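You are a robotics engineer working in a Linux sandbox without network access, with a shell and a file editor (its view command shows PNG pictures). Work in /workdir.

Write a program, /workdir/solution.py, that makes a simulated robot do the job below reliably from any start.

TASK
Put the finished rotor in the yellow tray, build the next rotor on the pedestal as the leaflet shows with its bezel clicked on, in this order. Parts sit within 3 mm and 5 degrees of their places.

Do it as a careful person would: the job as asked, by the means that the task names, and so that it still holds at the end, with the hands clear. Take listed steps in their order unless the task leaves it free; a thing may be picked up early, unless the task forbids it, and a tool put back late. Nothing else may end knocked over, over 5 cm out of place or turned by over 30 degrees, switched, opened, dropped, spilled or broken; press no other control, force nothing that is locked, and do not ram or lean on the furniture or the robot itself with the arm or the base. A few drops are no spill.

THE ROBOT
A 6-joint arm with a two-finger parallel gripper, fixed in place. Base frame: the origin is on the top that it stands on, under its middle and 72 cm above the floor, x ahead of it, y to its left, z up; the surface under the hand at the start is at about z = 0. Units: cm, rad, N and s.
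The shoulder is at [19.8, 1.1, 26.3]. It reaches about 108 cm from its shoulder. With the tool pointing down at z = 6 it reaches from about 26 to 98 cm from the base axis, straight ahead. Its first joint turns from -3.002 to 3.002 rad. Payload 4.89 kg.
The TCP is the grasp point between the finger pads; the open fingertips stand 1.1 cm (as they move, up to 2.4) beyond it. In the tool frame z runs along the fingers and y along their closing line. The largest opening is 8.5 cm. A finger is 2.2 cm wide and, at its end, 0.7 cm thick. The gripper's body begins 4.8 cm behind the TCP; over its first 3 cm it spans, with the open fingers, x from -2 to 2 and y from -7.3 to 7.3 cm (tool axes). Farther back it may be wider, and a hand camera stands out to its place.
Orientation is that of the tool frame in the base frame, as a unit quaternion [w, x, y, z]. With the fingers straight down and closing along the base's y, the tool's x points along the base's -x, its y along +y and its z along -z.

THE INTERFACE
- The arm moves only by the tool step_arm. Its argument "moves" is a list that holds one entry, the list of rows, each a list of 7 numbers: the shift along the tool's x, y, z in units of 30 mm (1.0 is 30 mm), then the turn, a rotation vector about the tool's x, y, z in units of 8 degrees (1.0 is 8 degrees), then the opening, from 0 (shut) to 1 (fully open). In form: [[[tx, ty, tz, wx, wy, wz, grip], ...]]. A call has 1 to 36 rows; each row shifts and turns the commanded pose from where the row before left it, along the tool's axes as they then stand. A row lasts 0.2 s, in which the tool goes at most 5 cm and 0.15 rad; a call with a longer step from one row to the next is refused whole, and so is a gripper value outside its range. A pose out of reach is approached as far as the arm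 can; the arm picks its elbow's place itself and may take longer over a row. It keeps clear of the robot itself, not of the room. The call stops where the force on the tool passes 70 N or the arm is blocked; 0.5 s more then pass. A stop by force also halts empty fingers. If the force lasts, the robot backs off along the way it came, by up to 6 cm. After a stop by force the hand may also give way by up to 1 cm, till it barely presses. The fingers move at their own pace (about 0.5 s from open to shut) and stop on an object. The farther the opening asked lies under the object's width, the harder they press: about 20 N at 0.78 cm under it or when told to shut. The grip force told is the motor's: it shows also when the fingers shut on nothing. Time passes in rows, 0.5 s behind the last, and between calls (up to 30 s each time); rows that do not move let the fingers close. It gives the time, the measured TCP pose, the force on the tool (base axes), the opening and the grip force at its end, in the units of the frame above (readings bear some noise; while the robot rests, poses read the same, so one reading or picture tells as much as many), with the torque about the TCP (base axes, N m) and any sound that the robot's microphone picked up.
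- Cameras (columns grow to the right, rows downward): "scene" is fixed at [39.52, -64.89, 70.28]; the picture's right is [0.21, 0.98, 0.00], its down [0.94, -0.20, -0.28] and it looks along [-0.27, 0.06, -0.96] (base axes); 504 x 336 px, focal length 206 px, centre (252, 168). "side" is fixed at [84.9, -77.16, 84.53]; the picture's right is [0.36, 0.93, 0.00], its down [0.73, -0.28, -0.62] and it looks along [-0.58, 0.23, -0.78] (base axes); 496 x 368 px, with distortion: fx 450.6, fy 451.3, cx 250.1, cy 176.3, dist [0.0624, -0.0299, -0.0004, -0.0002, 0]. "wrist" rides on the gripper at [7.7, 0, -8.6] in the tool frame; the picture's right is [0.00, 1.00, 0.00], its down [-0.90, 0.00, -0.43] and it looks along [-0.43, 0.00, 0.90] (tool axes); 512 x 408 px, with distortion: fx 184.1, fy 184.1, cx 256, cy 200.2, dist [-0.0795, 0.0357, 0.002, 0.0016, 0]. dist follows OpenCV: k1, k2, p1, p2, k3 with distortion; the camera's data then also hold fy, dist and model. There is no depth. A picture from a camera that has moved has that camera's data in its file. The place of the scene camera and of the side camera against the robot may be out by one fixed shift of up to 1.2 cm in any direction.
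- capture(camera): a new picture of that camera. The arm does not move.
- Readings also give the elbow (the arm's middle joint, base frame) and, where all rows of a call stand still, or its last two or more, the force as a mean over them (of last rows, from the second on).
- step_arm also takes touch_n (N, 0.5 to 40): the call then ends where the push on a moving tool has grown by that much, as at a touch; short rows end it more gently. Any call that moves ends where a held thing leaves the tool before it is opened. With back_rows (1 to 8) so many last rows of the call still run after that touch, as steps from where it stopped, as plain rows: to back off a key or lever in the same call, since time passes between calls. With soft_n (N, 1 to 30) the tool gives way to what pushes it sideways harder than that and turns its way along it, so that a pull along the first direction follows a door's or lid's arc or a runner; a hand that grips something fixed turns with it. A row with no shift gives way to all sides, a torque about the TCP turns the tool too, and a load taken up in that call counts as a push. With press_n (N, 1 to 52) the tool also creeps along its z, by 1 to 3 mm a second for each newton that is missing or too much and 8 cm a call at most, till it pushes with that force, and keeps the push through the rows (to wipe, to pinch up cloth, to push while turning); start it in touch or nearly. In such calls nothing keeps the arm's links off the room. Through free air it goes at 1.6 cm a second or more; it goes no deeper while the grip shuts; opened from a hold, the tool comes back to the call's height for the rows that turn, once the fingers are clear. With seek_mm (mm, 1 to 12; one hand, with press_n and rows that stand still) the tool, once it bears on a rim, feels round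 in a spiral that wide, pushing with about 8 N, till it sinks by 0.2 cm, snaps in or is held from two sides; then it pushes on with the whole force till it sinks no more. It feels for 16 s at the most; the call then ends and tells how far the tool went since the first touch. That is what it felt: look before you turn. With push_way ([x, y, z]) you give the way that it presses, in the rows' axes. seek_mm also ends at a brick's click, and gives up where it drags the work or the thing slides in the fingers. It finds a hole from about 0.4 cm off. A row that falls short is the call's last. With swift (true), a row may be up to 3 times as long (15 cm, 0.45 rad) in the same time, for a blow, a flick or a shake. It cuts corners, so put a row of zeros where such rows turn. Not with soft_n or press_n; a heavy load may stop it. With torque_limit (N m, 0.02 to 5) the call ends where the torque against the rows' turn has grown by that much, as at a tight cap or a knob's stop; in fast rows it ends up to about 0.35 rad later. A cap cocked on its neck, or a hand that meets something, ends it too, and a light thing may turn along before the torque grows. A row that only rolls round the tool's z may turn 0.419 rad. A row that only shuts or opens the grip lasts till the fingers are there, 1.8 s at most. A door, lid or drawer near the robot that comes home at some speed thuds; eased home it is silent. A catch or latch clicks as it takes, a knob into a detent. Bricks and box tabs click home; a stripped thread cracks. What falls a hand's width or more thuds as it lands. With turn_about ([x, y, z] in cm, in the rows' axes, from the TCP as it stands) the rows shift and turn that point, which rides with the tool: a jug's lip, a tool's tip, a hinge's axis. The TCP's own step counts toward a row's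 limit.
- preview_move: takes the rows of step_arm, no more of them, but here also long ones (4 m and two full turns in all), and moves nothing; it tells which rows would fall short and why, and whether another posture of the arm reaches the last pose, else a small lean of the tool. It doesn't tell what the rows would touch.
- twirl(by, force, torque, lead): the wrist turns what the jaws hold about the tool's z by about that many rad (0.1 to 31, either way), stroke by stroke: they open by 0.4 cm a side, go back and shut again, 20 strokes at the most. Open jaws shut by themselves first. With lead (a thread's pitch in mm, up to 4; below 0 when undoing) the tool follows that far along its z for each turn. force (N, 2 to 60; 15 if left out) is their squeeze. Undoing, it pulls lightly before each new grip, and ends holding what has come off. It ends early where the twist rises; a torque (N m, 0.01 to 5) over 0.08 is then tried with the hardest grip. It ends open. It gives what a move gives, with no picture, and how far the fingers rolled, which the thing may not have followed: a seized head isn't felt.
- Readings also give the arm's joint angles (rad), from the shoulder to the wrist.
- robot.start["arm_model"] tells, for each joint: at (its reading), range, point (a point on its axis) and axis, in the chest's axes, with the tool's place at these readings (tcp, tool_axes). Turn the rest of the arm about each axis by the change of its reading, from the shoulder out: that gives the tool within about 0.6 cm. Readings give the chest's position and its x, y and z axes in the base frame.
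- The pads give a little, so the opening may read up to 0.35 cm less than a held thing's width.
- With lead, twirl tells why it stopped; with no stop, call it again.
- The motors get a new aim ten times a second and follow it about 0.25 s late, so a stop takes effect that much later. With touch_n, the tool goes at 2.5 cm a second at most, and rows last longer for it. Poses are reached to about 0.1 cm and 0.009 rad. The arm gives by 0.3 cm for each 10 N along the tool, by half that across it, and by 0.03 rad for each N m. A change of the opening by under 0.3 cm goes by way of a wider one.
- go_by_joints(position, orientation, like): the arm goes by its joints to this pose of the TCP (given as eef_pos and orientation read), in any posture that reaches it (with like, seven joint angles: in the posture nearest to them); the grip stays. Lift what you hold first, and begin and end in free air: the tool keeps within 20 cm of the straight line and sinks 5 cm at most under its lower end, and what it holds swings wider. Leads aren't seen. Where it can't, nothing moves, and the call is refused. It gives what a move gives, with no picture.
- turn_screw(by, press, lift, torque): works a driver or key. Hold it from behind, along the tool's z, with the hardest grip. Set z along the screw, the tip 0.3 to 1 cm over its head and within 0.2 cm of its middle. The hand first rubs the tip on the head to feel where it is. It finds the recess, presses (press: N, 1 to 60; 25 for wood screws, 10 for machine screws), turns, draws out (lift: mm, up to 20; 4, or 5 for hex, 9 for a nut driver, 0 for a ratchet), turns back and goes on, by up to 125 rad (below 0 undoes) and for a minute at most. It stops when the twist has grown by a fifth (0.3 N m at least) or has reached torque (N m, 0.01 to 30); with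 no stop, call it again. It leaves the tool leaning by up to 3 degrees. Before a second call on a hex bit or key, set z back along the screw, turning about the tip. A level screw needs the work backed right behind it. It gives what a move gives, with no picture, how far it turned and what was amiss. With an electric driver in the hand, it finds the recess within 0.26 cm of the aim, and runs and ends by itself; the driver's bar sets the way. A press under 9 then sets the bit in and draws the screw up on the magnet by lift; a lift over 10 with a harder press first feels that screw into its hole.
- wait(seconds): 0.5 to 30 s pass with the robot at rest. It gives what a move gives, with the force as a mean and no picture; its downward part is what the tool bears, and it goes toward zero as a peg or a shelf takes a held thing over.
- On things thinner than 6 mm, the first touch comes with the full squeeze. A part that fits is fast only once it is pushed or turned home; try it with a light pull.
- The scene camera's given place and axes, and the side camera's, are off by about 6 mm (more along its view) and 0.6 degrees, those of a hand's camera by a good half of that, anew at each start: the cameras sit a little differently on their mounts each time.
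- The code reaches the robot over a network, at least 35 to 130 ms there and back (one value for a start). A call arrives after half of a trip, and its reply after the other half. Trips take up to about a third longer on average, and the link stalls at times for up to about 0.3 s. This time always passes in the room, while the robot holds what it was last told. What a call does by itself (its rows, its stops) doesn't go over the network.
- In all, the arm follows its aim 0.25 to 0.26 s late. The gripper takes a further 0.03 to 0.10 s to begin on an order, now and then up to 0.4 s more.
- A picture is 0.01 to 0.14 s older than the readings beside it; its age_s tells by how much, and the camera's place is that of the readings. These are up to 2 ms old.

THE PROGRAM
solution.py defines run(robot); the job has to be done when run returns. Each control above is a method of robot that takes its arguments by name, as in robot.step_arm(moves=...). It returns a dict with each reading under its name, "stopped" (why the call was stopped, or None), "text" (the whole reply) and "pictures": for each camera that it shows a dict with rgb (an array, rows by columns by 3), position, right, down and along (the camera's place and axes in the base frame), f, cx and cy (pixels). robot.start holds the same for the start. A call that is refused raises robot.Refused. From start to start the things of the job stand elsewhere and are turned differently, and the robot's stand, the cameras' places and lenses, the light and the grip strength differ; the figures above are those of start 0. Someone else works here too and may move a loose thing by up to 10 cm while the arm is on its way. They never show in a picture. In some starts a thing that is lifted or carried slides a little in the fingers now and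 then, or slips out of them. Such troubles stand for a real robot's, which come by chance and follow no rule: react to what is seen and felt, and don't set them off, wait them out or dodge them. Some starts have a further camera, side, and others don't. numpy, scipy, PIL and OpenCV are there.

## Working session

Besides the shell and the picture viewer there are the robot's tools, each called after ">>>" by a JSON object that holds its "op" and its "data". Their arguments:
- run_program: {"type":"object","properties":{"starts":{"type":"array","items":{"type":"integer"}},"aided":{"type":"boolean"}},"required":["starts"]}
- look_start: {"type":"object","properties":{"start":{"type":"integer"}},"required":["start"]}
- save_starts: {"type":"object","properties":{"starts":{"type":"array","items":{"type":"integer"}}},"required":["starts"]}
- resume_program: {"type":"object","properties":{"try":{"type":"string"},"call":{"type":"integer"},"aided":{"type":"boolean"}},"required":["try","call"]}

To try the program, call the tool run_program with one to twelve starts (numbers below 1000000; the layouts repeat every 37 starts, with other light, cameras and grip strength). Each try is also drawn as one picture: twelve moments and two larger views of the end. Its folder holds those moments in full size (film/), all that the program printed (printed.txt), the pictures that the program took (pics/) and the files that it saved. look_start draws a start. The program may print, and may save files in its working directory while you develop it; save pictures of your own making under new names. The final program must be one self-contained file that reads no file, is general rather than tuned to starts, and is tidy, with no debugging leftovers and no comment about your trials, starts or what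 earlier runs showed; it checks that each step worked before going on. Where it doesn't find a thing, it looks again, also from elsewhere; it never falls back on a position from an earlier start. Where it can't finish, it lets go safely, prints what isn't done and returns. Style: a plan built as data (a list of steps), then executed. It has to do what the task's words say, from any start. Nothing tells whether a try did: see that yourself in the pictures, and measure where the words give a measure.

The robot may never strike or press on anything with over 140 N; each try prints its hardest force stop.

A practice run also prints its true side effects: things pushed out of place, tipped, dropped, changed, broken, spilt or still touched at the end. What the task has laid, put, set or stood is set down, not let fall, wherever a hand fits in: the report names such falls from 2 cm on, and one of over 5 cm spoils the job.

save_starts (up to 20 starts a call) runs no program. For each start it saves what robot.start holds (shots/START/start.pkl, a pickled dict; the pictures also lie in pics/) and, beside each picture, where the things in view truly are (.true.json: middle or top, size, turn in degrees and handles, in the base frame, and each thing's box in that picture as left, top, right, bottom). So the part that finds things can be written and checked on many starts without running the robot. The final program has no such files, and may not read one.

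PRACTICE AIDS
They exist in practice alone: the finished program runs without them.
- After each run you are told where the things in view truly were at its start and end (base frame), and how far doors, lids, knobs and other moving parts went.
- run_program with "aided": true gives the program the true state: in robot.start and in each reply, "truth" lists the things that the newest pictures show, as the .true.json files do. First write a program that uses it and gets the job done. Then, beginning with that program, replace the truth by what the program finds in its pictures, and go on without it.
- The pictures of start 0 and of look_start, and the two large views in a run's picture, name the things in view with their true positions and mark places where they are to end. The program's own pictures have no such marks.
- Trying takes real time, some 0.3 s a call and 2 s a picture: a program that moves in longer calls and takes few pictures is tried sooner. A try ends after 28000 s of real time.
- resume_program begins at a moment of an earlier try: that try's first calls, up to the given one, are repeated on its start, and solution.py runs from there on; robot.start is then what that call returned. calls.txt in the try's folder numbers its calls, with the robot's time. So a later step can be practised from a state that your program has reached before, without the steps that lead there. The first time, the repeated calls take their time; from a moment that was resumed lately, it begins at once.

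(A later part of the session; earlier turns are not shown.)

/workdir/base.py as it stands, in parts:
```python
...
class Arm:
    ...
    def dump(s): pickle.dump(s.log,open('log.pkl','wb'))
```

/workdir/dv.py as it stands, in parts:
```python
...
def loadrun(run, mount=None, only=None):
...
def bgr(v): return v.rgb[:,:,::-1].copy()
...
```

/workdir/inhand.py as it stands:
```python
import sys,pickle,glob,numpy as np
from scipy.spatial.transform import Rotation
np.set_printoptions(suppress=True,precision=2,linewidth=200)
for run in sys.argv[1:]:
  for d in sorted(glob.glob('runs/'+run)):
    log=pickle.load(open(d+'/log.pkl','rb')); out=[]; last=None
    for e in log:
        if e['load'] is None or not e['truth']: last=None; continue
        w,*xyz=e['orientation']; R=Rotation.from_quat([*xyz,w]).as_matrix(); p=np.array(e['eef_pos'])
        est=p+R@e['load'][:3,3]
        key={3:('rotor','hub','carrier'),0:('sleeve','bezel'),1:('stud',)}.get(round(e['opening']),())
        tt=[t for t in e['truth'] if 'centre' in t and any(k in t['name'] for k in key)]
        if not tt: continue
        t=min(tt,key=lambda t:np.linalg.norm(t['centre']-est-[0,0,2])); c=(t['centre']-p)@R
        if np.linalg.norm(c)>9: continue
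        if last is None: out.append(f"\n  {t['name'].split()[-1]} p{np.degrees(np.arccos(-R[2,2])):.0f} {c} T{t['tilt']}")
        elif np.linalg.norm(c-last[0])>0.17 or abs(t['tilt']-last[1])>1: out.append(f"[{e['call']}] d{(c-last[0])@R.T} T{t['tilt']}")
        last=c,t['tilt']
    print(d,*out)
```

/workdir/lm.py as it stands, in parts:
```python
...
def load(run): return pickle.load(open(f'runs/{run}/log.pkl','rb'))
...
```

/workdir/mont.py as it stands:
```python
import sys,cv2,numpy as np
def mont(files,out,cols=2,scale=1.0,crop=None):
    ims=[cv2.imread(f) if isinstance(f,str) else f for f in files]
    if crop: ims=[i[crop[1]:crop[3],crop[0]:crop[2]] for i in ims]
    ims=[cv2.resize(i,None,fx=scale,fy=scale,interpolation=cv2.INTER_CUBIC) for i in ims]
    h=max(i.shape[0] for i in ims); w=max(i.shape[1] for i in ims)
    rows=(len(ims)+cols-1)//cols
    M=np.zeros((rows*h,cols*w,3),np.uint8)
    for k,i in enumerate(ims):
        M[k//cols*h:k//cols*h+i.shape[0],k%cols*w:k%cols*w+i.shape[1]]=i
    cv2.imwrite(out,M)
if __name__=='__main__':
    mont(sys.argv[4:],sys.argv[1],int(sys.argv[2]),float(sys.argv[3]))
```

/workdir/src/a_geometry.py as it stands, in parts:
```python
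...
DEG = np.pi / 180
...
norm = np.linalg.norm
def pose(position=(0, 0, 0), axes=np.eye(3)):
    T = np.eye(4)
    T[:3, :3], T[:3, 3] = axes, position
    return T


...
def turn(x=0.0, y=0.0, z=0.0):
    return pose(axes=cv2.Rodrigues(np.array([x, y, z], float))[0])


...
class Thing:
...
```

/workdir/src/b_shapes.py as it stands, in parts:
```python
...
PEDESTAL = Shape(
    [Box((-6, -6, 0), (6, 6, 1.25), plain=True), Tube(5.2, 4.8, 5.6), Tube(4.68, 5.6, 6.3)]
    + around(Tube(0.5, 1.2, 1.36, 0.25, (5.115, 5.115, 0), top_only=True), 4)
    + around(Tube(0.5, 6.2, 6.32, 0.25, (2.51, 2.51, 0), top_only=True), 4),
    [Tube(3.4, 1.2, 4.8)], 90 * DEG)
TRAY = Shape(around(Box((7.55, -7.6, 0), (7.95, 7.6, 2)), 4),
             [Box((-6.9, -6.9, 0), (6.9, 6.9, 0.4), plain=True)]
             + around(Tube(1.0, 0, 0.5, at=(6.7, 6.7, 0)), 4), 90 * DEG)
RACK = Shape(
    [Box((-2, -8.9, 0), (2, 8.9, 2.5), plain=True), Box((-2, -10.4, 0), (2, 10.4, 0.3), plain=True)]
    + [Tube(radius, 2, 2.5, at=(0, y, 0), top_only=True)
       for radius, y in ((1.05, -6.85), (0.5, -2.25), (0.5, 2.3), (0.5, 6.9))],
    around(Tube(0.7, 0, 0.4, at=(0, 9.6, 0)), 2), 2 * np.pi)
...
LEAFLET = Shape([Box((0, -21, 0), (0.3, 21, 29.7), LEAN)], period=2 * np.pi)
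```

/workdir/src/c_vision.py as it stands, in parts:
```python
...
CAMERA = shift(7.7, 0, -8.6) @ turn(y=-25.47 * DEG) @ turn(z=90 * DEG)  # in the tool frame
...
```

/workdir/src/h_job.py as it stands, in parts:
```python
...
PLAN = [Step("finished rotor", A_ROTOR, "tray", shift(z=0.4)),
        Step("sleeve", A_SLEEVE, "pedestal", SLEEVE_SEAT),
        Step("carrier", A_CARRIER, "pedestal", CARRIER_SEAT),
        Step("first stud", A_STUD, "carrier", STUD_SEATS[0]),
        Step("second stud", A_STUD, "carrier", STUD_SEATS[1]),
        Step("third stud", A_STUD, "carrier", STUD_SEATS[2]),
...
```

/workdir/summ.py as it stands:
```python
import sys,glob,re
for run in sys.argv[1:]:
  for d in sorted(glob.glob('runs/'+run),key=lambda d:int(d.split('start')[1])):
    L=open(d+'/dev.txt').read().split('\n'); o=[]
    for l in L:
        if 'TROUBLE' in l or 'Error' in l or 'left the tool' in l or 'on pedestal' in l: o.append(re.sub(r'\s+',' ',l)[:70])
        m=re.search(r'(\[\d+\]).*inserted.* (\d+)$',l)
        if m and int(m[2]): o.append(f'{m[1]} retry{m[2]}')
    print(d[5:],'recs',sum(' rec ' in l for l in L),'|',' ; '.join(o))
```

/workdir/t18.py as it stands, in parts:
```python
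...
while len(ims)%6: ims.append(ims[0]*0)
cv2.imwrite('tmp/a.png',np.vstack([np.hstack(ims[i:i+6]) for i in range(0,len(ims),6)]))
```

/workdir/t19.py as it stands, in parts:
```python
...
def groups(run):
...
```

>>> {"op": "run_program", "data": {"starts": [5,9,7,8,18,24,29,34], "aided": true}}

```text
start 5: the program ran to its end; ended at 355 s after 190 calls; force stops 0; side effects: none; picture: runs/025_start5/film.png
truly, at the start (base frame, cm): finished rotor middle [54.0, -26.8, 9.5], turned -180.0 degrees; yellow tray top [74.1, -22.3, 0.4], turned 87.0 degrees; aluminium sleeve middle [52.1, -5.5, 2.1], turned -4.0 degrees; moulded carrier middle [34.7, -35.9, 2.4], turned 163.0 degrees; drive stud middle [63.0, -33.3, 1.5], turned -69.0 degrees; drive stud middle [52.9, -14.1, 1.5], turned -132.0 degrees; drive stud middle [43.9, -43.3, 1.5], turned -109.0 degrees; steel hub middle [57.6, -34.8, 2.2], turned -33.0 degrees; tabbed bezel middle [94.5, -32.7, 1.4], turned -176.0 degrees; leaflet middle [49.6, -58.5, 13.3], turned 178.0 degrees; filter bowl middle [12.0, -37.8, 4.7], turned 180.0 degrees; leaflet middle [-5.0, -58.2, 13.3], turned 180.0 degrees
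truly, at the end (base frame, cm): finished rotor middle [74.1, -22.2, 4.3], turned -123.0 degrees; yellow tray top [74.1, -22.3, 0.4], turned 87.0 degrees; aluminium sleeve middle [54.0, -26.8, 7.7], turned -15.0 degrees; moulded carrier middle [41.7, -34.1, 2.4], turned 169.0 degrees; drive stud middle [63.0, -33.3, 1.5], turned -69.0 degrees; drive stud middle [52.9, -14.1, 1.5], turned -132.0 degrees; drive stud middle [43.9, -43.3, 1.5], turned -109.0 degrees; steel hub middle [57.6, -34.8, 2.2], turned -33.0 degrees; tabbed bezel middle [94.5, -32.7, 1.4], turned -176.0 degrees; yellow tray middle [74.1, -22.3, 1.0], turned 87.0 degrees; leaflet middle [49.6, -58.5, 13.3], turned 178.0 degrees
[177]    ! step_arm stopped in row 10: the held thing left the tool; the commanded pose is thud  [52.92, -27.67, 19.89] [-0.6, 0.0, 0.2] 0.01
carrier: it is not in the hand
carrier: the hand cannot get at it
carrier: the hand cannot get at it
carrier: the hand cannot get at it
carrier: the hand cannot get at it
carrier: the hand cannot get at it
Stopped: the carrier could not be put in place. Not done: carrier, first stud, second stud, third stud, hub, bezel.
[190] end 355.3 pics 68 real 404

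start 9: the program ran to its end; ended at 549 s after 306 calls; force stops 0; side effects: none; picture: runs/025_start9/film.png
truly, at the start (base frame, cm): finished rotor middle [54.0, -26.8, 9.5], turned -180.0 degrees; yellow tray top [68.4, -24.8, 0.4], turned 94.0 degrees; aluminium sleeve middle [44.1, -5.8, 2.1], turned -139.0 degrees; moulded carrier middle [34.8, -35.7, 2.4], turned 33.0 degrees; drive stud middle [87.5, -47.0, 1.5], turned 126.0 degrees; drive stud middle [82.7, -33.8, 1.5], turned 29.0 degrees; drive stud middle [46.9, -34.9, 1.5], turned 124.0 degrees; steel hub middle [84.8, -24.7, 2.2], turned 166.0 degrees; tabbed bezel middle [96.9, -30.6, 1.4], turned -101.0 degrees; yellow tray middle [68.4, -24.8, 1.0], turned 94.0 degrees
truly, at the end (base frame, cm): finished rotor middle [68.0, -25.0, 4.3], turned 156.0 degrees; yellow tray top [68.4, -24.8, 0.4], turned 94.0 degrees; aluminium sleeve middle [54.0, -26.8, 7.7], turned -128.0 degrees; moulded carrier middle [53.9, -26.7, 8.7], turned 60.0 degrees; drive stud middle [91.1, -48.7, 0.7], turned -107.0 degrees; drive stud middle [82.7, -33.8, 1.5], turned 29.0 degrees; drive stud middle [56.4, -25.3, 9.1], turned -140.0 degrees; steel hub middle [84.8, -24.7, 2.2], turned 166.0 degrees; tabbed bezel middle [96.9, -30.6, 1.4], turned -101.0 degrees; leaflet middle [62.5, -55.2, 13.3], turned 180.0 degrees; yellow tray middle [68.4, -24.8, 1.0], turned 94.0 degrees
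[229]    ! step_arm stopped in row 8: the held thing left the tool; the commanded pose is    [82.05, -45.04, 13.5] [-0.8, 0.3, -0.2] 0.04
second stud: it is not in the hand
second stud: the hand cannot get at it
second stud: the hand cannot get at it
second stud: the hand cannot get at it
second stud: the hand cannot get at it
second stud: the hand cannot get at it
Stopped: the second stud could not be put in place. Not done: second stud, third stud, hub, bezel.
[306] end 548.9 pics 109 real 583

start 7: the program ran to its end; ended at 721 s after 377 calls; force stops 0; side effects: none; picture: runs/025_start7/film.png
truly, at the start (base frame, cm): finished rotor middle [60.7, 29.8, 9.5], turned -135.0 degrees; yellow tray top [68.4, 48.8, 0.4], turned 117.0 degrees; aluminium sleeve middle [39.9, 28.2, 2.1], turned 73.0 degrees; moulded carrier middle [58.9, 15.1, 2.4], turned 85.0 degrees; drive stud middle [77.3, 35.5, 1.5], turned -49.0 degrees; drive stud middle [53.8, 39.3, 1.5], turned -13.0 degrees; drive stud middle [61.7, 38.5, 1.2], turned -26.0 degrees; steel hub middle [82.4, 42.8, 2.2], turned 77.0 degrees; tabbed bezel middle [89.2, 57.0, 1.4], turned -93.0 degrees; leaflet middle [79.3, 6.7, 13.3], turned -139.0 degrees; filter bowl middle [38.7, -7.6, 4.7], turned -135.0 degrees; baffle nut middle [29.6, 1.6, 0.8], turned -135.0 degrees
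truly, at the end (base frame, cm): finished rotor middle [68.5, 48.5, 4.3], turned 177.0 degrees; yellow tray top [68.4, 48.8, 0.4], turned 117.0 degrees; aluminium sleeve middle [60.7, 29.8, 7.7], turned 75.0 degrees; moulded carrier middle [60.7, 29.9, 8.7], turned 104.0 degrees; drive stud middle [57.9, 29.2, 9.1], turned -48.0 degrees; drive stud middle [61.5, 32.7, 9.1], turned 42.0 degrees; drive stud middle [61.7, 38.5, 1.2], turned -26.0 degrees; steel hub middle [82.4, 42.8, 2.2], turned 77.0 degrees; tabbed bezel middle [89.2, 57.0, 1.4], turned -93.0 degrees; yellow tray middle [68.4, 48.8, 1.0], turned 117.0 degrees; leaflet middle [79.3, 6.7, 13.3], turned -139.0 degrees
third stud: the hand cannot get at it
third stud: the hand cannot get at it
third stud: the hand cannot get at it
third stud: the hand cannot get at it
third stud: the hand cannot get at it
third stud: the hand cannot get at it
Stopped: the third stud could not be put in place. Not done: third stud, hub, bezel.
[377] end 720.6 pics 144 real 787

start 8: the program ran to its end; ended at 652 s after 399 calls; force stops 0; side effects: none; picture: runs/025_start8/film.png
truly, at the start (base frame, cm): finished rotor middle [64.0, -26.8, 9.5], turned 180.0 degrees; yellow tray top [82.4, -19.7, 0.4], turned 77.0 degrees; aluminium sleeve middle [45.6, -14.8, 2.1], turned 6.0 degrees; moulded carrier middle [49.7, -40.6, 2.4], turned -55.0 degrees; drive stud middle [92.3, -49.0, 1.5], turned -168.0 degrees; drive stud middle [59.9, -39.3, 1.5], turned -110.0 degrees; drive stud middle [66.3, -13.0, 1.5], turned 32.0 degrees; steel hub middle [81.1, -35.8, 1.6], turned -58.0 degrees; tabbed bezel middle [106.1, -28.0, 1.4], turned 117.0 degrees; filter bowl middle [22.0, -37.8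, 4.7], turned 180.0 degrees; baffle nut middle [22.0, -24.8, 0.8], turned 180.0 degrees; leaflet middle [5.0, -58.2, 13.3], turned 180.0 degrees; clogged element middle [-9.0, -38.8, 2.0], turned 180.0 degrees; element middle [-5.0, -22.8, 2.0], turned 180.0 degrees
truly, at the end (base frame, cm): finished rotor middle [82.3, -19.7, 4.3], turned -134.0 degrees; yellow tray top [82.4, -19.7, 0.4], turned 77.0 degrees; aluminium sleeve middle [64.0, -26.8, 7.7], turned 7.0 degrees; moulded carrier middle [64.0, -26.8, 8.7], turned -60.0 degrees; drive stud middle [64.0, -29.7, 9.1], turned 167.0 degrees; drive stud middle [66.5, -25.3, 9.1], turned -33.0 degrees; drive stud middle [61.4, -25.4, 9.1], turned 27.0 degrees; steel hub middle [64.0, -26.8, 11.3], turned -20.0 degrees; tabbed bezel middle [64.0, -26.8, 11.0], turned 180.0 degrees; yellow tray middle [82.4, -19.7, 1.0], turned 77.0 degrees; leaflet middle [68.5, -59.2, 13.3], turned -180.0 degrees
carrier: it is no longer where it was
[399] end 651.5 pics 107 real 663

start 18: the program ran to its end; ended at 786 s after 451 calls; force stops 0; side effects: none; picture: runs/025_start18/film.png
truly, at the start (base frame, cm): finished rotor middle [19.3, -50.1, 9.5], turned 135.0 degrees; yellow tray top [36.9, -55.8, 0.4], turned 72.0 degrees; aluminium sleeve middle [28.0, -36.4, 2.1], turned 146.0 degrees; moulded carrier middle [9.6, -56.1, 2.4], turned -159.0 degrees; drive stud middle [20.2, -86.1, 1.5], turned 144.0 degrees; drive stud middle [29.9, -85.2, 0.7], turned 42.0 degrees; drive stud middle [35.8, -93.0, 1.5], turned -175.0 degrees; steel hub middle [3.9, -46.4, 2.2], turned -1.0 degrees; tabbed bezel middle [43.2, -76.0, 1.4], turned 121.0 degrees
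truly, at the end (base frame, cm): finished rotor middle [36.9, -55.8, 4.3], turned 102.0 degrees; yellow tray top [36.9, -55.8, 0.4], turned 72.0 degrees; aluminium sleeve middle [19.2, -50.0, 7.7], turned 128.0 degrees; moulded carrier middle [19.3, -50.0, 8.7], turned -104.0 degrees; drive stud middle [22.1, -50.7, 9.1], turned -166.0 degrees; drive stud middle [17.3, -52.1, 9.1], turned -54.0 degrees; drive stud middle [18.5, -47.2, 9.1], turned -19.0 degrees; steel hub middle [19.2, -50.0, 11.3], turned -20.0 degrees; tabbed bezel middle [19.3, -50.0, 11.0], turned 135.0 degrees; yellow tray middle [36.9, -55.8, 1.0], turned 72.0 degrees; leaflet middle [-2.0, -73.5, 13.3], turned 135.0 degrees
hub: it is no longer where it was
[451] end 786.0 pics 135 real 799

start 24: the program ran to its end; ended at 520 s after 293 calls; force stops 0; side effects: none; picture: runs/025_start24/film.png
truly, at the start (base frame, cm): finished rotor middle [74.0, -26.8, 9.5], turned -180.0 degrees; yellow tray top [88.8, -25.9, 0.4], turned 92.0 degrees; aluminium sleeve middle [60.3, -17.6, 2.1], turned -153.0 degrees; moulded carrier middle [49.5, -39.7, 2.4], turned -81.0 degrees; drive stud middle [72.6, -42.3, 1.5], turned 151.0 degrees; drive stud middle [62.7, -37.5, 1.5], turned 12.0 degrees; drive stud middle [58.5, -31.9, 1.5], turned 150.0 degrees; steel hub middle [72.8, -19.5, 2.2], turned -178.0 degrees; tabbed bezel middle [107.9, -19.6, 1.4], turned -58.0 degrees; baffle nut middle [32.0, -24.8, 0.8], turned 180.0 degrees
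truly, at the end (base frame, cm): finished rotor middle [88.6, -26.2, 4.3], turned 151.0 degrees; yellow tray top [88.8, -25.9, 0.4], turned 92.0 degrees; aluminium sleeve middle [74.0, -26.7, 7.7], turned -157.0 degrees; moulded carrier middle [74.0, -26.7, 8.7], turned -60.0 degrees; drive stud middle [72.6, -42.3, 1.5], turned 151.0 degrees; drive stud middle [62.7, -37.5, 1.5], turned 12.0 degrees; drive stud middle [59.5, -30.8, 0.7], turned 135.0 degrees; steel hub middle [72.8, -19.5, 2.2], turned -178.0 degrees; tabbed bezel middle [107.9, -19.6, 1.4], turned -58.0 degrees; filter bowl middle [32.0, -37.8, 4.7], turned 180.0 degrees; baffle nut middle [32.0, -24.8, 0.8], turned 180.0 degrees; leaflet middle [78.0, -58.2, 13.3], turned 180.0 degrees
first stud: it is not in the hand
first stud: the hand cannot get at it
first stud: the hand cannot get at it
first stud: the hand cannot get at it
first stud: the hand cannot get at it
first stud: the hand cannot get at it
Stopped: the first stud could not be put in place. Not done: first stud, second stud, third stud, hub, bezel.
[293] end 519.5 pics 105 real 562

start 29: the program ran to its end; ended at 660 s after 387 calls; force stops 0; side effects: none; picture: runs/025_start29/film.png
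truly, at the start (base frame, cm): finished rotor middle [19.3, -50.1, 9.5], turned 135.0 degrees; yellow tray top [38.7, -60.4, 0.4], turned -48.0 degrees; aluminium sleeve middle [37.1, -34.6, 2.1], turned -11.0 degrees; moulded carrier middle [-4.7, -41.0, 2.4], turned -13.0 degrees; drive stud middle [34.1, -75.2, 1.5], turned -169.0 degrees; drive stud middle [5.1, -59.2, 1.5], turned 22.0 degrees; drive stud middle [6.5, -54.8, 1.5], turned -2.0 degrees; tabbed bezel middle [47.8, -80.4, 1.4], turned 128.0 degrees; filter bowl middle [-18.2, -28.2, 4.7], turned 135.0 degrees; baffle nut middle [-9.0, -19.0, 0.8], turned 135.0 degrees
truly, at the end (base frame, cm): finished rotor middle [38.8, -60.6, 4.3], turned -169.0 degrees; yellow tray top [38.7, -60.4, 0.4], turned -48.0 degrees; aluminium sleeve middle [19.2, -50.1, 7.7], turned -48.0 degrees; moulded carrier middle [19.2, -50.1, 8.7], turned 15.0 degrees; drive stud middle [17.1, -52.1, 9.1], turned 127.0 degrees; drive stud middle [22.0, -50.9, 9.1], turned -158.0 degrees; drive stud middle [18.5, -47.3, 9.1], turned -63.0 degrees; steel hub middle [19.2, -50.1, 11.3], turned 78.0 degrees; tabbed bezel middle [19.2, -50.1, 11.0], turned 15.0 degrees; leaflet middle [-1.1, -74.0, 13.3], turned 132.0 degrees; yellow tray middle [38.7, -60.4, 1.0], turned -48.0 degrees
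hub: the hand did not get there
[387] end 660.2 pics 101 real 685

start 34: the program ran to its end; ended at 974 s after 275 calls; force stops 7, the hardest at 79 N; side effects: none; picture: runs/025_start34/film.png
truly, at the start (base frame, cm): finished rotor middle [59.0, -26.8, 9.5], turned 180.0 degrees; yellow tray top [78.7, -20.2, 0.4], turned -33.0 degrees; aluminium sleeve middle [38.3, -38.0, 2.1], turned -30.0 degrees; moulded carrier middle [55.2, -37.6, 2.4], turned -106.0 degrees; drive stud middle [92.5, -51.3, 1.5], turned 74.0 degrees; drive stud middle [57.5, -17.3, 1.5], turned -122.0 degrees; drive stud middle [82.2, -38.1, 1.5], turned 110.0 degrees; steel hub middle [76.0, -36.2, 1.6], turned -115.0 degrees; tabbed bezel middle [98.5, -21.3, 1.4], turned 70.0 degrees; filter bowl middle [17.0, -37.8, 4.7], turned 180.0 degrees; leaflet middle [0.0, -58.2, 13.3], turned 180.0 degrees; baffle nut middle [17.0, -24.8, 0.8], turned 180.0 degrees; clogged element middle [-14.0, -38.8, 2.0], turned 180.0 degrees
truly, at the end (base frame, cm): finished rotor middle [40.5, -12.8, 3.9], turned -88.0 degrees; yellow tray top [78.7, -20.2, 0.4], turned -33.0 degrees; aluminium sleeve middle [38.3, -38.0, 2.1], turned -30.0 degrees; moulded carrier middle [55.2, -37.6, 2.4], turned -106.0 degrees; drive stud middle [92.5, -51.3, 1.5], turned 74.0 degrees; drive stud middle [57.5, -17.3, 1.5], turned -122.0 degrees; drive stud middle [82.2, -38.1, 1.5], turned 110.0 degrees; steel hub middle [76.0, -36.2, 1.6], turned -115.0 degrees; tabbed bezel middle [98.5, -21.3, 1.4], turned 70.0 degrees; yellow tray middle [78.7, -20.2, 1.0], turned -33.0 degrees; leaflet middle [66.8, -57.1, 13.3], turned -177.0 degrees
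[38]    ! step_arm stopped in row 3: the held thing left the tool; the commanded pose is    [58.98, -26.71, 17.82] [0.2, 0.7, 0.4] 0.01
finished rotor: it is not in the hand
[43]    ! step_arm stopped in row 16: the force on the tool passed its limit at 74 N (the   [58.53, -27.14, 16.01] [-0.4, 0.8, 4.7] 0.0
[44]    ! step_arm stopped in row 6: the force on the tool passed its limit at 73 N (the    [58.56, -27.11, 16.01] [-1.2, 0.7, 5.3] 0.0
[45]    ! step_arm stopped in row 9: the force on the tool passed its limit at 76 N (the    [58.95, -27.45, 16.01] [-0.8, 1.1, 6.3] 0.0
[46]    ! step_arm stopped in row 6: the force on the tool passed its limit at 79 N (the    [59.27, -26.96, 16.04] [-1.7, 2.7, 8.8] 0.0
[47]    ! step_arm stopped in row 6: the force on the tool passed its limit at 79 N (the    [58.7, -27.88, 15.94] [-0.7, -0.8, 6.8] 0.0
[50]    ! step_arm stopped in row 9: the force on the tool passed its limit at 76 N (the    [60.49, -27.65, 15.53] [-3.8, 0.8, 11.3] 0.0
[51]    ! step_arm stopped in row 4: the force on the tool passed its limit at 70 N (the    [60.55, -28.34, 15.48] [0.4, 2.3, 8.8] 0.0
finished rotor: the finished rotor is not in sight
finished rotor: the finished rotor is not in sight
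finished rotor: the finished rotor is not in sight
finished rotor: the finished rotor is not in sight
finished rotor: the finished rotor is not in sight
Stopped: the finished rotor could not be put in place. Not done: finished rotor, sleeve, carrier, first stud, second stud, third stud, hub, bezel.
[275] end 974.4 pics 121 real 3029
```

```bash
cd /workdir; python3 summ.py '025*' | cut -c1-330; python3 inhand.py '025*' | grep -v "T[0-3]$" | cut -c1-150; F='as much\|the push'; grep -v "$F" runs/025_start34/dev.txt | cut -c1-170 | sed -n 2,9p;  grep -v "$F" runs/025_start5/dev.txt | cut -c1-170 | grep -A6 "plan carrier"| head -7; grep -v "$F" runs/025_start9/dev.txt | cut -c1-170 | grep -A14 "plan second"; grep -v "$F" runs/025_start24/dev.txt | cut -c1-170 | grep -A14 "plan first"
```

```text
025_start5 recs 8 | [177] ! step_arm stopped in row 10: the held thing left the tool; the  ; [177] insert TROUBLE it is not in the hand ; [189] on pedestal carrier True
025_start7 recs 28 | 
025_start8 recs 9 | 
025_start9 recs 15 | [229] ! step_arm stopped in row 8: the held thing left the tool; the c ; [229] insert TROUBLE it is not in the hand
025_start18 recs 16 | 
025_start24 recs 15 | 
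025_start29 recs 9 | [302] on pedestal hub False
025_start34 recs 85 | [38] ! step_arm stopped in row 3: the held thing left the tool; the co ; [57] on pedestal finished rotor False ; [202] find TROUBLE the finished rotor is not in sight ; [211] on pedestal finished rotor False ; [220] find TROUBLE the finished rotor is not in sight ; [229] on pedestal finished rotor False ; [
runs/025_start18 
  rotor p0 [0.02 0.   3.86] T0 
  sleeve p0 [-0.03 -4.83  2.49] T0 
  carrier p0 [-0.04 -0.01  3.39] T0 
runs/025_start24 
  rotor p0 [-0.03 -0.04  3.87] T1 
  sleeve p0 [-0.01 -4.8   2.64] T0 
runs/025_start29 
  rotor p0 [0.02 0.02 3.77] T0 
  sleeve p0 [ 0.02 -4.82  2.58] T1 
  carrier p30 [-0.84  0.05  3.22] T0 
runs/025_start34
runs/025_start5 
  rotor p0 [ 0.06 -0.    3.93] T1 
runs/025_start7 
  rotor p0 [0.02 0.04 3.84] T0 
  sleeve p0 [-0.06  4.79  2.38] T0 
runs/025_start8 
  rotor p0 [0.03 0.03 3.79] T0 
  sleeve p0 [ 0.01 -4.82  2.56] T0 
  carrier p0 [-0.01  0.01  3.51] T0 
runs/025_start9 
  rotor p0 [-0.03  0.02  4.05] T0 
  sleeve p0 [-0.04 -4.77  2.56] T0 
[25] plan finished rotor cost 0.0 tilt 0/0 short 0 t 2 inhand [0.   0.   3.86]
[28]   there finished rotor [0.37 0.37] at [ 58.99 -26.8    9.5 ] err [-0.01 -0.   -0.  ] tilt 0.0/0 dyaw -0.0
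[38]    ! step_arm stopped in row 3: the held thing left the tool; the commanded pose is    [58.98, -26.71, 17.82] [0.2, 0.7, 0.4] 0.01
[43]    ! step_arm stopped in row 16: the force on the tool passed its limit at 74 N (the   [58.53, -27.14, 16.01] [-0.4, 0.8, 4.7] 0.0
[44]    ! step_arm stopped in row 6: the force on the tool passed its limit at 73 N (the    [58.56, -27.11, 16.01] [-1.2, 0.7, 5.3] 0.0
[45]    ! step_arm stopped in row 9: the force on the tool passed its limit at 76 N (the    [58.95, -27.45, 16.01] [-0.8, 1.1, 6.3] 0.0
[46]    ! step_arm stopped in row 6: the force on the tool passed its limit at 79 N (the    [59.27, -26.96, 16.04] [-1.7, 2.7, 8.8] 0.0
[47]    ! step_arm stopped in row 6: the force on the tool passed its limit at 79 N (the    [58.7, -27.88, 15.94] [-0.7, -0.8, 6.8] 0.0
[164] plan carrier cost 0.0 tilt 0/0 short 0 t 1 inhand [0.   0.   3.42]
[167]   there carrier [0.43 0.43] at [ 34.67 -35.93   2.41] err [-0.03 -0.03  0.01] tilt 0.0/0 dyaw -0.4
[177]    ! step_arm stopped in row 10: the held thing left the tool; the commanded pose is thud  [52.92, -27.67, 19.89] [-0.6, 0.0, 0.2] 0.01
[177] insert TROUBLE it is not in the hand
[189]     rec 0.37 t 29 at [ 53.82 -26.77   8.24] err [12.12  7.33  5.84] tilt 178.7/0 dyaw 47.4
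[189] on pedestal carrier True
[190] end 355.3 pics 68 real 404
[217] plan second stud cost 2.4 tilt 10/10 short 0.8 t 1 inhand [-0.46  0.    3.3 ]
[220]   there second stud [0.24 0.24] at [ 87.53 -47.03   1.5 ] err [ 0.03 -0.03  0.  ] tilt 0.0/0 dyaw 0.0
[229]    ! step_arm stopped in row 8: the held thing left the tool; the commanded pose is    [82.05, -45.04, 13.5] [-0.8, 0.3, -0.2] 0.04
[229] insert TROUBLE it is not in the hand
[249]     rec 0.28 t 2 at [ 91.14 -49.02   0.46] err [ 0.04 -0.32 -0.24] tilt 95.9/90 dyaw 0.0
[257]     rec 0.30 t 2 at [ 83.62 -61.46   0.34] err [ -7.48 -12.76  -0.36] tilt 83.1/90 dyaw 0.0
[265]     rec 0.16 t 4 at [ 75.43 -31.08   2.65] err [-7.27  2.72  1.15] tilt 141.9/0 dyaw 0.0
[273]     rec 0.00 t 4 False
[281]     rec 0.00 t 5 False
[289]     rec 0.14 t 2 at [ 75.1  -30.76   2.63] err [-7.6   3.04  1.13] tilt 138.7/0 dyaw 0.0
[297]     rec 0.10 t 3 at [ 69.52 -33.21   2.29] err [-13.18   0.59   0.79] tilt 45.7/0 dyaw 0.0
[305]     rec 0.13 t 3 at [ 65.31 -33.23   3.53] err [ 8.91 -7.93 -5.57] tilt 42.3/0 dyaw 0.0
[305] find second stud at [ 83.62 -61.46   0.34] err [ -7.48 -12.76  -0.36] tilt 83.1/90 dyaw 0.0
[306] end 548.9 pics 109 real 583
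[204] plan first stud cost 2.2 tilt 0/0 short 0.8 t 3 inhand [0.   0.   3.31]
[207]   there first stud [0.27 0.27] at [ 58.46 -31.91   1.5 ] err [-0.04 -0.01  0.  ] tilt 0.0/0 dyaw 0.0
[236]     rec 0.25 t 2 at [ 59.49 -30.83   0.65] err [-0.01 -0.03 -0.05] tilt 91.8/90 dyaw 0.0
[244]     rec 0.25 t 2 at [ 59.5  -30.83   0.62] err [ 0.   -0.03 -0.08] tilt 92.2/90 dyaw 0.0
[252]     rec 0.00 t 2 False
[260]     rec 0.12 t 2 at [ 73.42 -35.79   2.19] err [0.82 6.51 0.69] tilt 35.7/0 dyaw 0.0
[268]     rec 0.00 t 2 False
[276]     rec 0.15 t 4 at [ 69.53 -32.09   3.29] err [6.83 5.41 1.79] tilt 35.1/0 dyaw 0.0
[284]     rec 0.07 t 4 at [ 60.73 -43.47   1.5 ] err [-1.97 -5.97  0.  ] tilt 0.0/0 dyaw 0.0
[292]     rec 0.07 t 5 at [ 47.2  -38.21   3.55] err [-12.3   -7.41   2.85] tilt 4.7/90 dyaw 0.0
[292] find first stud at [ 59.5  -30.83   0.62] err [ 0.   -0.03 -0.08] tilt 92.2/90 dyaw 0.0
[293] end 519.5 pics 105 real 562
```

```bash
cd /workdir; python3 - <<'EOF'
exec(open('dv.py').read())
ims=[]
for run,calls in (('025_start5',(183,185,187)),('025_start9',(243,247,255)),('025_start24',(230,232,236))):
    V=loadrun(run,only=lambda e:e['cam']=='wrist' and min(abs(e['call']-c) for c in calls)<1)
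    for v in V[:3]:
        im=(255*(bgr(v)/255.)**0.7).astype(np.uint8)[20:300,90:420]; cv2.putText(im,run[4:]+' '+str(v.call),(3,15),0,0.5,(0,255,255)); ims.append(im)
while len(ims)%3: ims.append(ims[0]*0)
cv2.imwrite('tmp/a.png',np.vstack([np.hstack(ims[i:i+3]) for i in range(0,len(ims),3)]))
EOF
sed -n 34,52p runs/025_start34/calls.txt | cut -c1-160; sed -n 207,217p runs/025_start24/calls.txt | cut -c1-160;  grep -A8 "plan first" runs/025_start24/dev.txt | cut -c1-200
```

```text
34 69.5 s step_arm
35 70.2 s step_arm
36 71.7 s step_arm
37 72.9 s step_arm
38 74.7 s step_arm
39 75.9 s step_arm
40 77.3 s step_arm
41 78.3 s step_arm
42 79.4 s step_arm
43 83.4 s step_arm
44 85.2 s step_arm
45 87.5 s step_arm
46 89.2 s step_arm
47 90.8 s step_arm
48 92.4 s step_arm
49 92.4 s capture
50 94.8 s step_arm
51 96.1 s step_arm
52 98.9 s step_arm
207 357.6 s capture
208 360.2 s step_arm
209 361.0 s step_arm
210 361.8 s step_arm
211 362.6 s step_arm
212 363.4 s step_arm
213 364.2 s step_arm
214 365.2 s step_arm
215 366.4 s step_arm
216 367.7 s step_arm
217 368.7 s step_arm
[204] plan first stud cost 2.2 tilt 0/0 short 0.8 t 3 inhand [0.   0.   3.31]
[207]   there first stud [0.27 0.27] at [ 58.46 -31.91   1.5 ] err [-0.04 -0.01  0.  ] tilt 0.0/0 dyaw 0.0
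[236]     rec 0.25 t 2 at [ 59.49 -30.83   0.65] err [-0.01 -0.03 -0.05] tilt 91.8/90 dyaw 0.0
[244]     rec 0.25 t 2 at [ 59.5  -30.83   0.62] err [ 0.   -0.03 -0.08] tilt 92.2/90 dyaw 0.0
[252]     rec 0.00 t 2 False
[260]     rec 0.12 t 2 at [ 73.42 -35.79   2.19] err [0.82 6.51 0.69] tilt 35.7/0 dyaw 0.0
[268]     rec 0.00 t 2 False
[276]     rec 0.15 t 4 at [ 69.53 -32.09   3.29] err [6.83 5.41 1.79] tilt 35.1/0 dyaw 0.0
[284]     rec 0.07 t 4 at [ 60.73 -43.47   1.5 ] err [-1.97 -5.97  0.  ] tilt 0.0/0 dyaw 0.0
```

View /workdir/tmp/a.png

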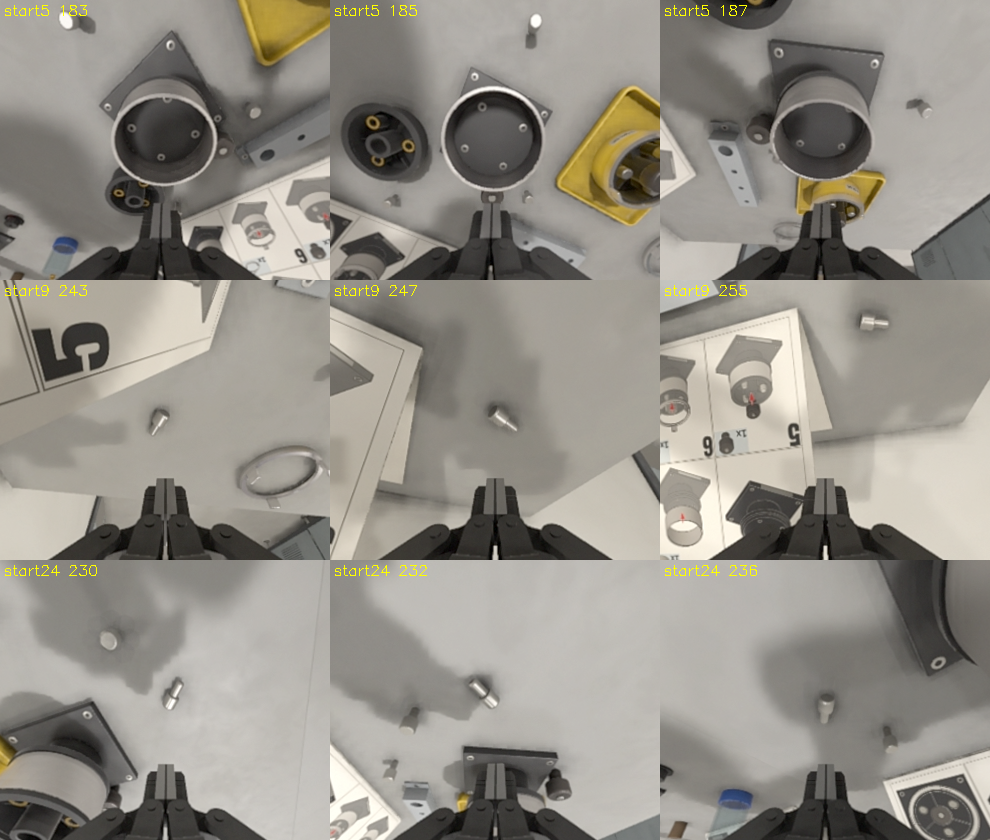

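```bash
cd /workdir; cat > bench.py <<'EOF'
# index of close-up groups in runs
exec(open('dv.py').read())
SH={st.name:st.part.shape for st in PLAN}; SH.update(pedestal=PEDESTAL,rack=RACK,tray=TRAY,leaflet=LEAFLET)
def tool_of(e):
    w,*xyz=e['orientation']; return pose(e['eef_pos'],Rotation.from_quat([*xyz,w]).as_matrix())
def index(run):
    log=pickle.load(open(f'runs/{run}/log.pkl','rb')); out=[]; i=0
    while i<len(log)-3:
        g=log[i:i+4]
        if all(e['tag'].startswith('find ') and e['tag']==g[0]['tag'] for e in g):
            S=[tool_of(e)@CAMERA@turn(x=12*DEG) for e in g]; A=[np.eye(3)-np.outer(s[:3,2],s[:3,2]) for s in S]
            p=np.linalg.lstsq(np.vstack(A),np.concatenate([a@s[:3,3] for a,s in zip(A,S)]),rcond=None)[0]
            if max(norm(a@(p-s[:3,3])) for a,s in zip(A,S))<0.7 and p[2]>0.8:
                tt={(t['name'],tuple(t['centre'])):t for e in g for t in e['truth'] or [] if 'centre' in t}
                near=[t for t in tt.values() if norm(t['centre'][:2]-p[:2])<(2.6 if 'stud' in t['name'] or 'hub' in t['name'] else 5) and t['centre'][2]<6]
                out.append(dict(run=run,calls=[e['call'] for e in g],p=p,name=g[0]['tag'][5:],near=near,things=g[0]['things'])); i+=4; continue
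        i+=1
    return out
def views_of(c):
    f=f"tmp/mount_{c['run']}.pkl"; m=pickle.load(open(f,'rb')) if os.path.exists(f) else None
    return loadrun(c['run'],m,only=lambda e:e['call'] in c['calls'])
def others_of(c): return [Thing(SH[n],T) for n,T in c['things'].items() if n!=c['name']]
if __name__=='__main__':
    C=[c for d in sorted(glob.glob('runs/02[4-9]_*')+glob.glob('runs/0[3-9]?_*')) if os.path.exists(d+'/dev.txt') for c in index(d[5:])]
    pickle.dump(C,open('tmp/groups.pkl','wb'))
    from collections import Counter
    print(Counter((c['name'].split()[-1],tuple((t['name'].split()[-1],t['tilt']>20) for t in c['near'])) for c in C))
EOF
python3 bench.py; grep " rec " runs/025_start34/dev.txt | head -5 | cut -c1-130; grep " rec \|find third" runs/025_start7/dev.txt | tail -22 | sort -k3,3r | head -8 | cut -c1-130;  grep "find third" runs/025_start7/dev.txt; grep -A3 "plan hub" runs/025_start29/dev.txt | cut -c1-150 | head -8
```

```text
Counter({('stud', ()): 38, ('stud', (('stud', False),)): 35, ('hub', (('hub', False),)): 16, ('bezel', (('bezel', False),)): 12, ('carrier', (('carrier', False),)): 12, ('sleeve', (('sleeve', False),)): 11, ('stud', (('stud', True),)): 5, ('hub', ()): 4, ('hub', (('stud', False),)): 3, ('rotor', (('carrier', False),)): 3, ('stud', (('hub', False),)): 2, ('rotor', (('stud', False),)): 2, ('rotor', (('hub', True),)): 2, ('stud', (('carrier', False),)): 2, ('hub', (('sleeve', False),)): 1, ('rotor', (('sleeve', False),)): 1, ('hub', (('hub', True),)): 1})
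[57]     rec 0.00 t 50 False
[74]     rec 0.19 t 28 at [ 55.53 -37.88   3.15] err [ -1.07 -12.78  -6.55] tilt 1.4/10 dyaw 55.4
[82]     rec 0.19 t 26 at [ 55.52 -37.84   3.25] err [ -1.08 -12.74  -6.45] tilt 3.3/10 dyaw -20.9
[90]     rec 0.08 t 36 at [ 56.25 -21.66   6.35] err [-0.35  3.44 -3.35] tilt 119.8/10 dyaw -49.2
[98]     rec 0.08 t 27 at [ 72.37 -31.72   6.59] err [15.77 -6.62 -3.11] tilt 100.1/10 dyaw 23.8
[276] find third stud at [59.15 10.02  2.07] err [ -2.55 -28.48   0.87] tilt 175.1/116 dyaw 0.0
[276]     rec 0.32 t 2 at [59.15 10.02  2.07] err [ -2.55 -28.48   0.87] tilt 175.1/116 dyaw 0.0
[276]     rec 0.22 t 2 at [59.8  -0.73  1.72] err [ -1.9  -39.23   0.52] tilt 66.7/116 dyaw 0.0
[156]     rec 0.19 t 2 at [59.76 -0.62  1.66] err [ -1.94 -39.12   0.46] tilt 60.3/116 dyaw 0.0
[276]     rec 0.19 t 2 at [112.    55.33   0.19] err [34.7  19.83 -1.31] tilt 67.6/0 dyaw 0.0
[148]     rec 0.18 t 3 at [61.71 38.51  1.25] err [0.01 0.01 0.05] tilt 116.2/116 dyaw 0.0
[172]     rec 0.18 t 2 at [110.22  54.52   1.15] err [32.92 19.02 -0.35] tilt 120.4/0 dyaw 0.0
[220]     rec 0.18 t 2 at [59.13 -0.84  4.16] err [ -2.57 -39.34   2.96] tilt 16.8/116 dyaw 0.0
[276] find third stud at [59.15 10.02  2.07] err [ -2.55 -28.48   0.87] tilt 175.1/116 dyaw 0.0
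[289] plan hub cost 0.7 tilt 0/0 short 0 t 0 inhand [0.   0.   2.56]
[302]     rec 0.00 t 21 False
[302] on pedestal hub False
[319]     rec 0.46 t 0 at [ 12.75 -45.82   2.15] err [ 0.05 -0.02 -0.05] tilt 0.0/0 dyaw 0.0
--
[319] plan hub cost 0.7 tilt 0/0 short 0 t 0 inhand [0.   0.   2.56]
[322]   there hub [0.32 0.32] at [ 12.75 -45.82   2.15] err [ 0.05 -0.02 -0.05] tilt 0.0/0 dyaw 0.0
[334]   load C 0.00 o3.31 at [ 19.26 -50.14  16.14] err [ 6.56 -4.34 13.94] tilt 0.2/0 dyaw 0.0 inhand [-0.05  0.    2.57]
```

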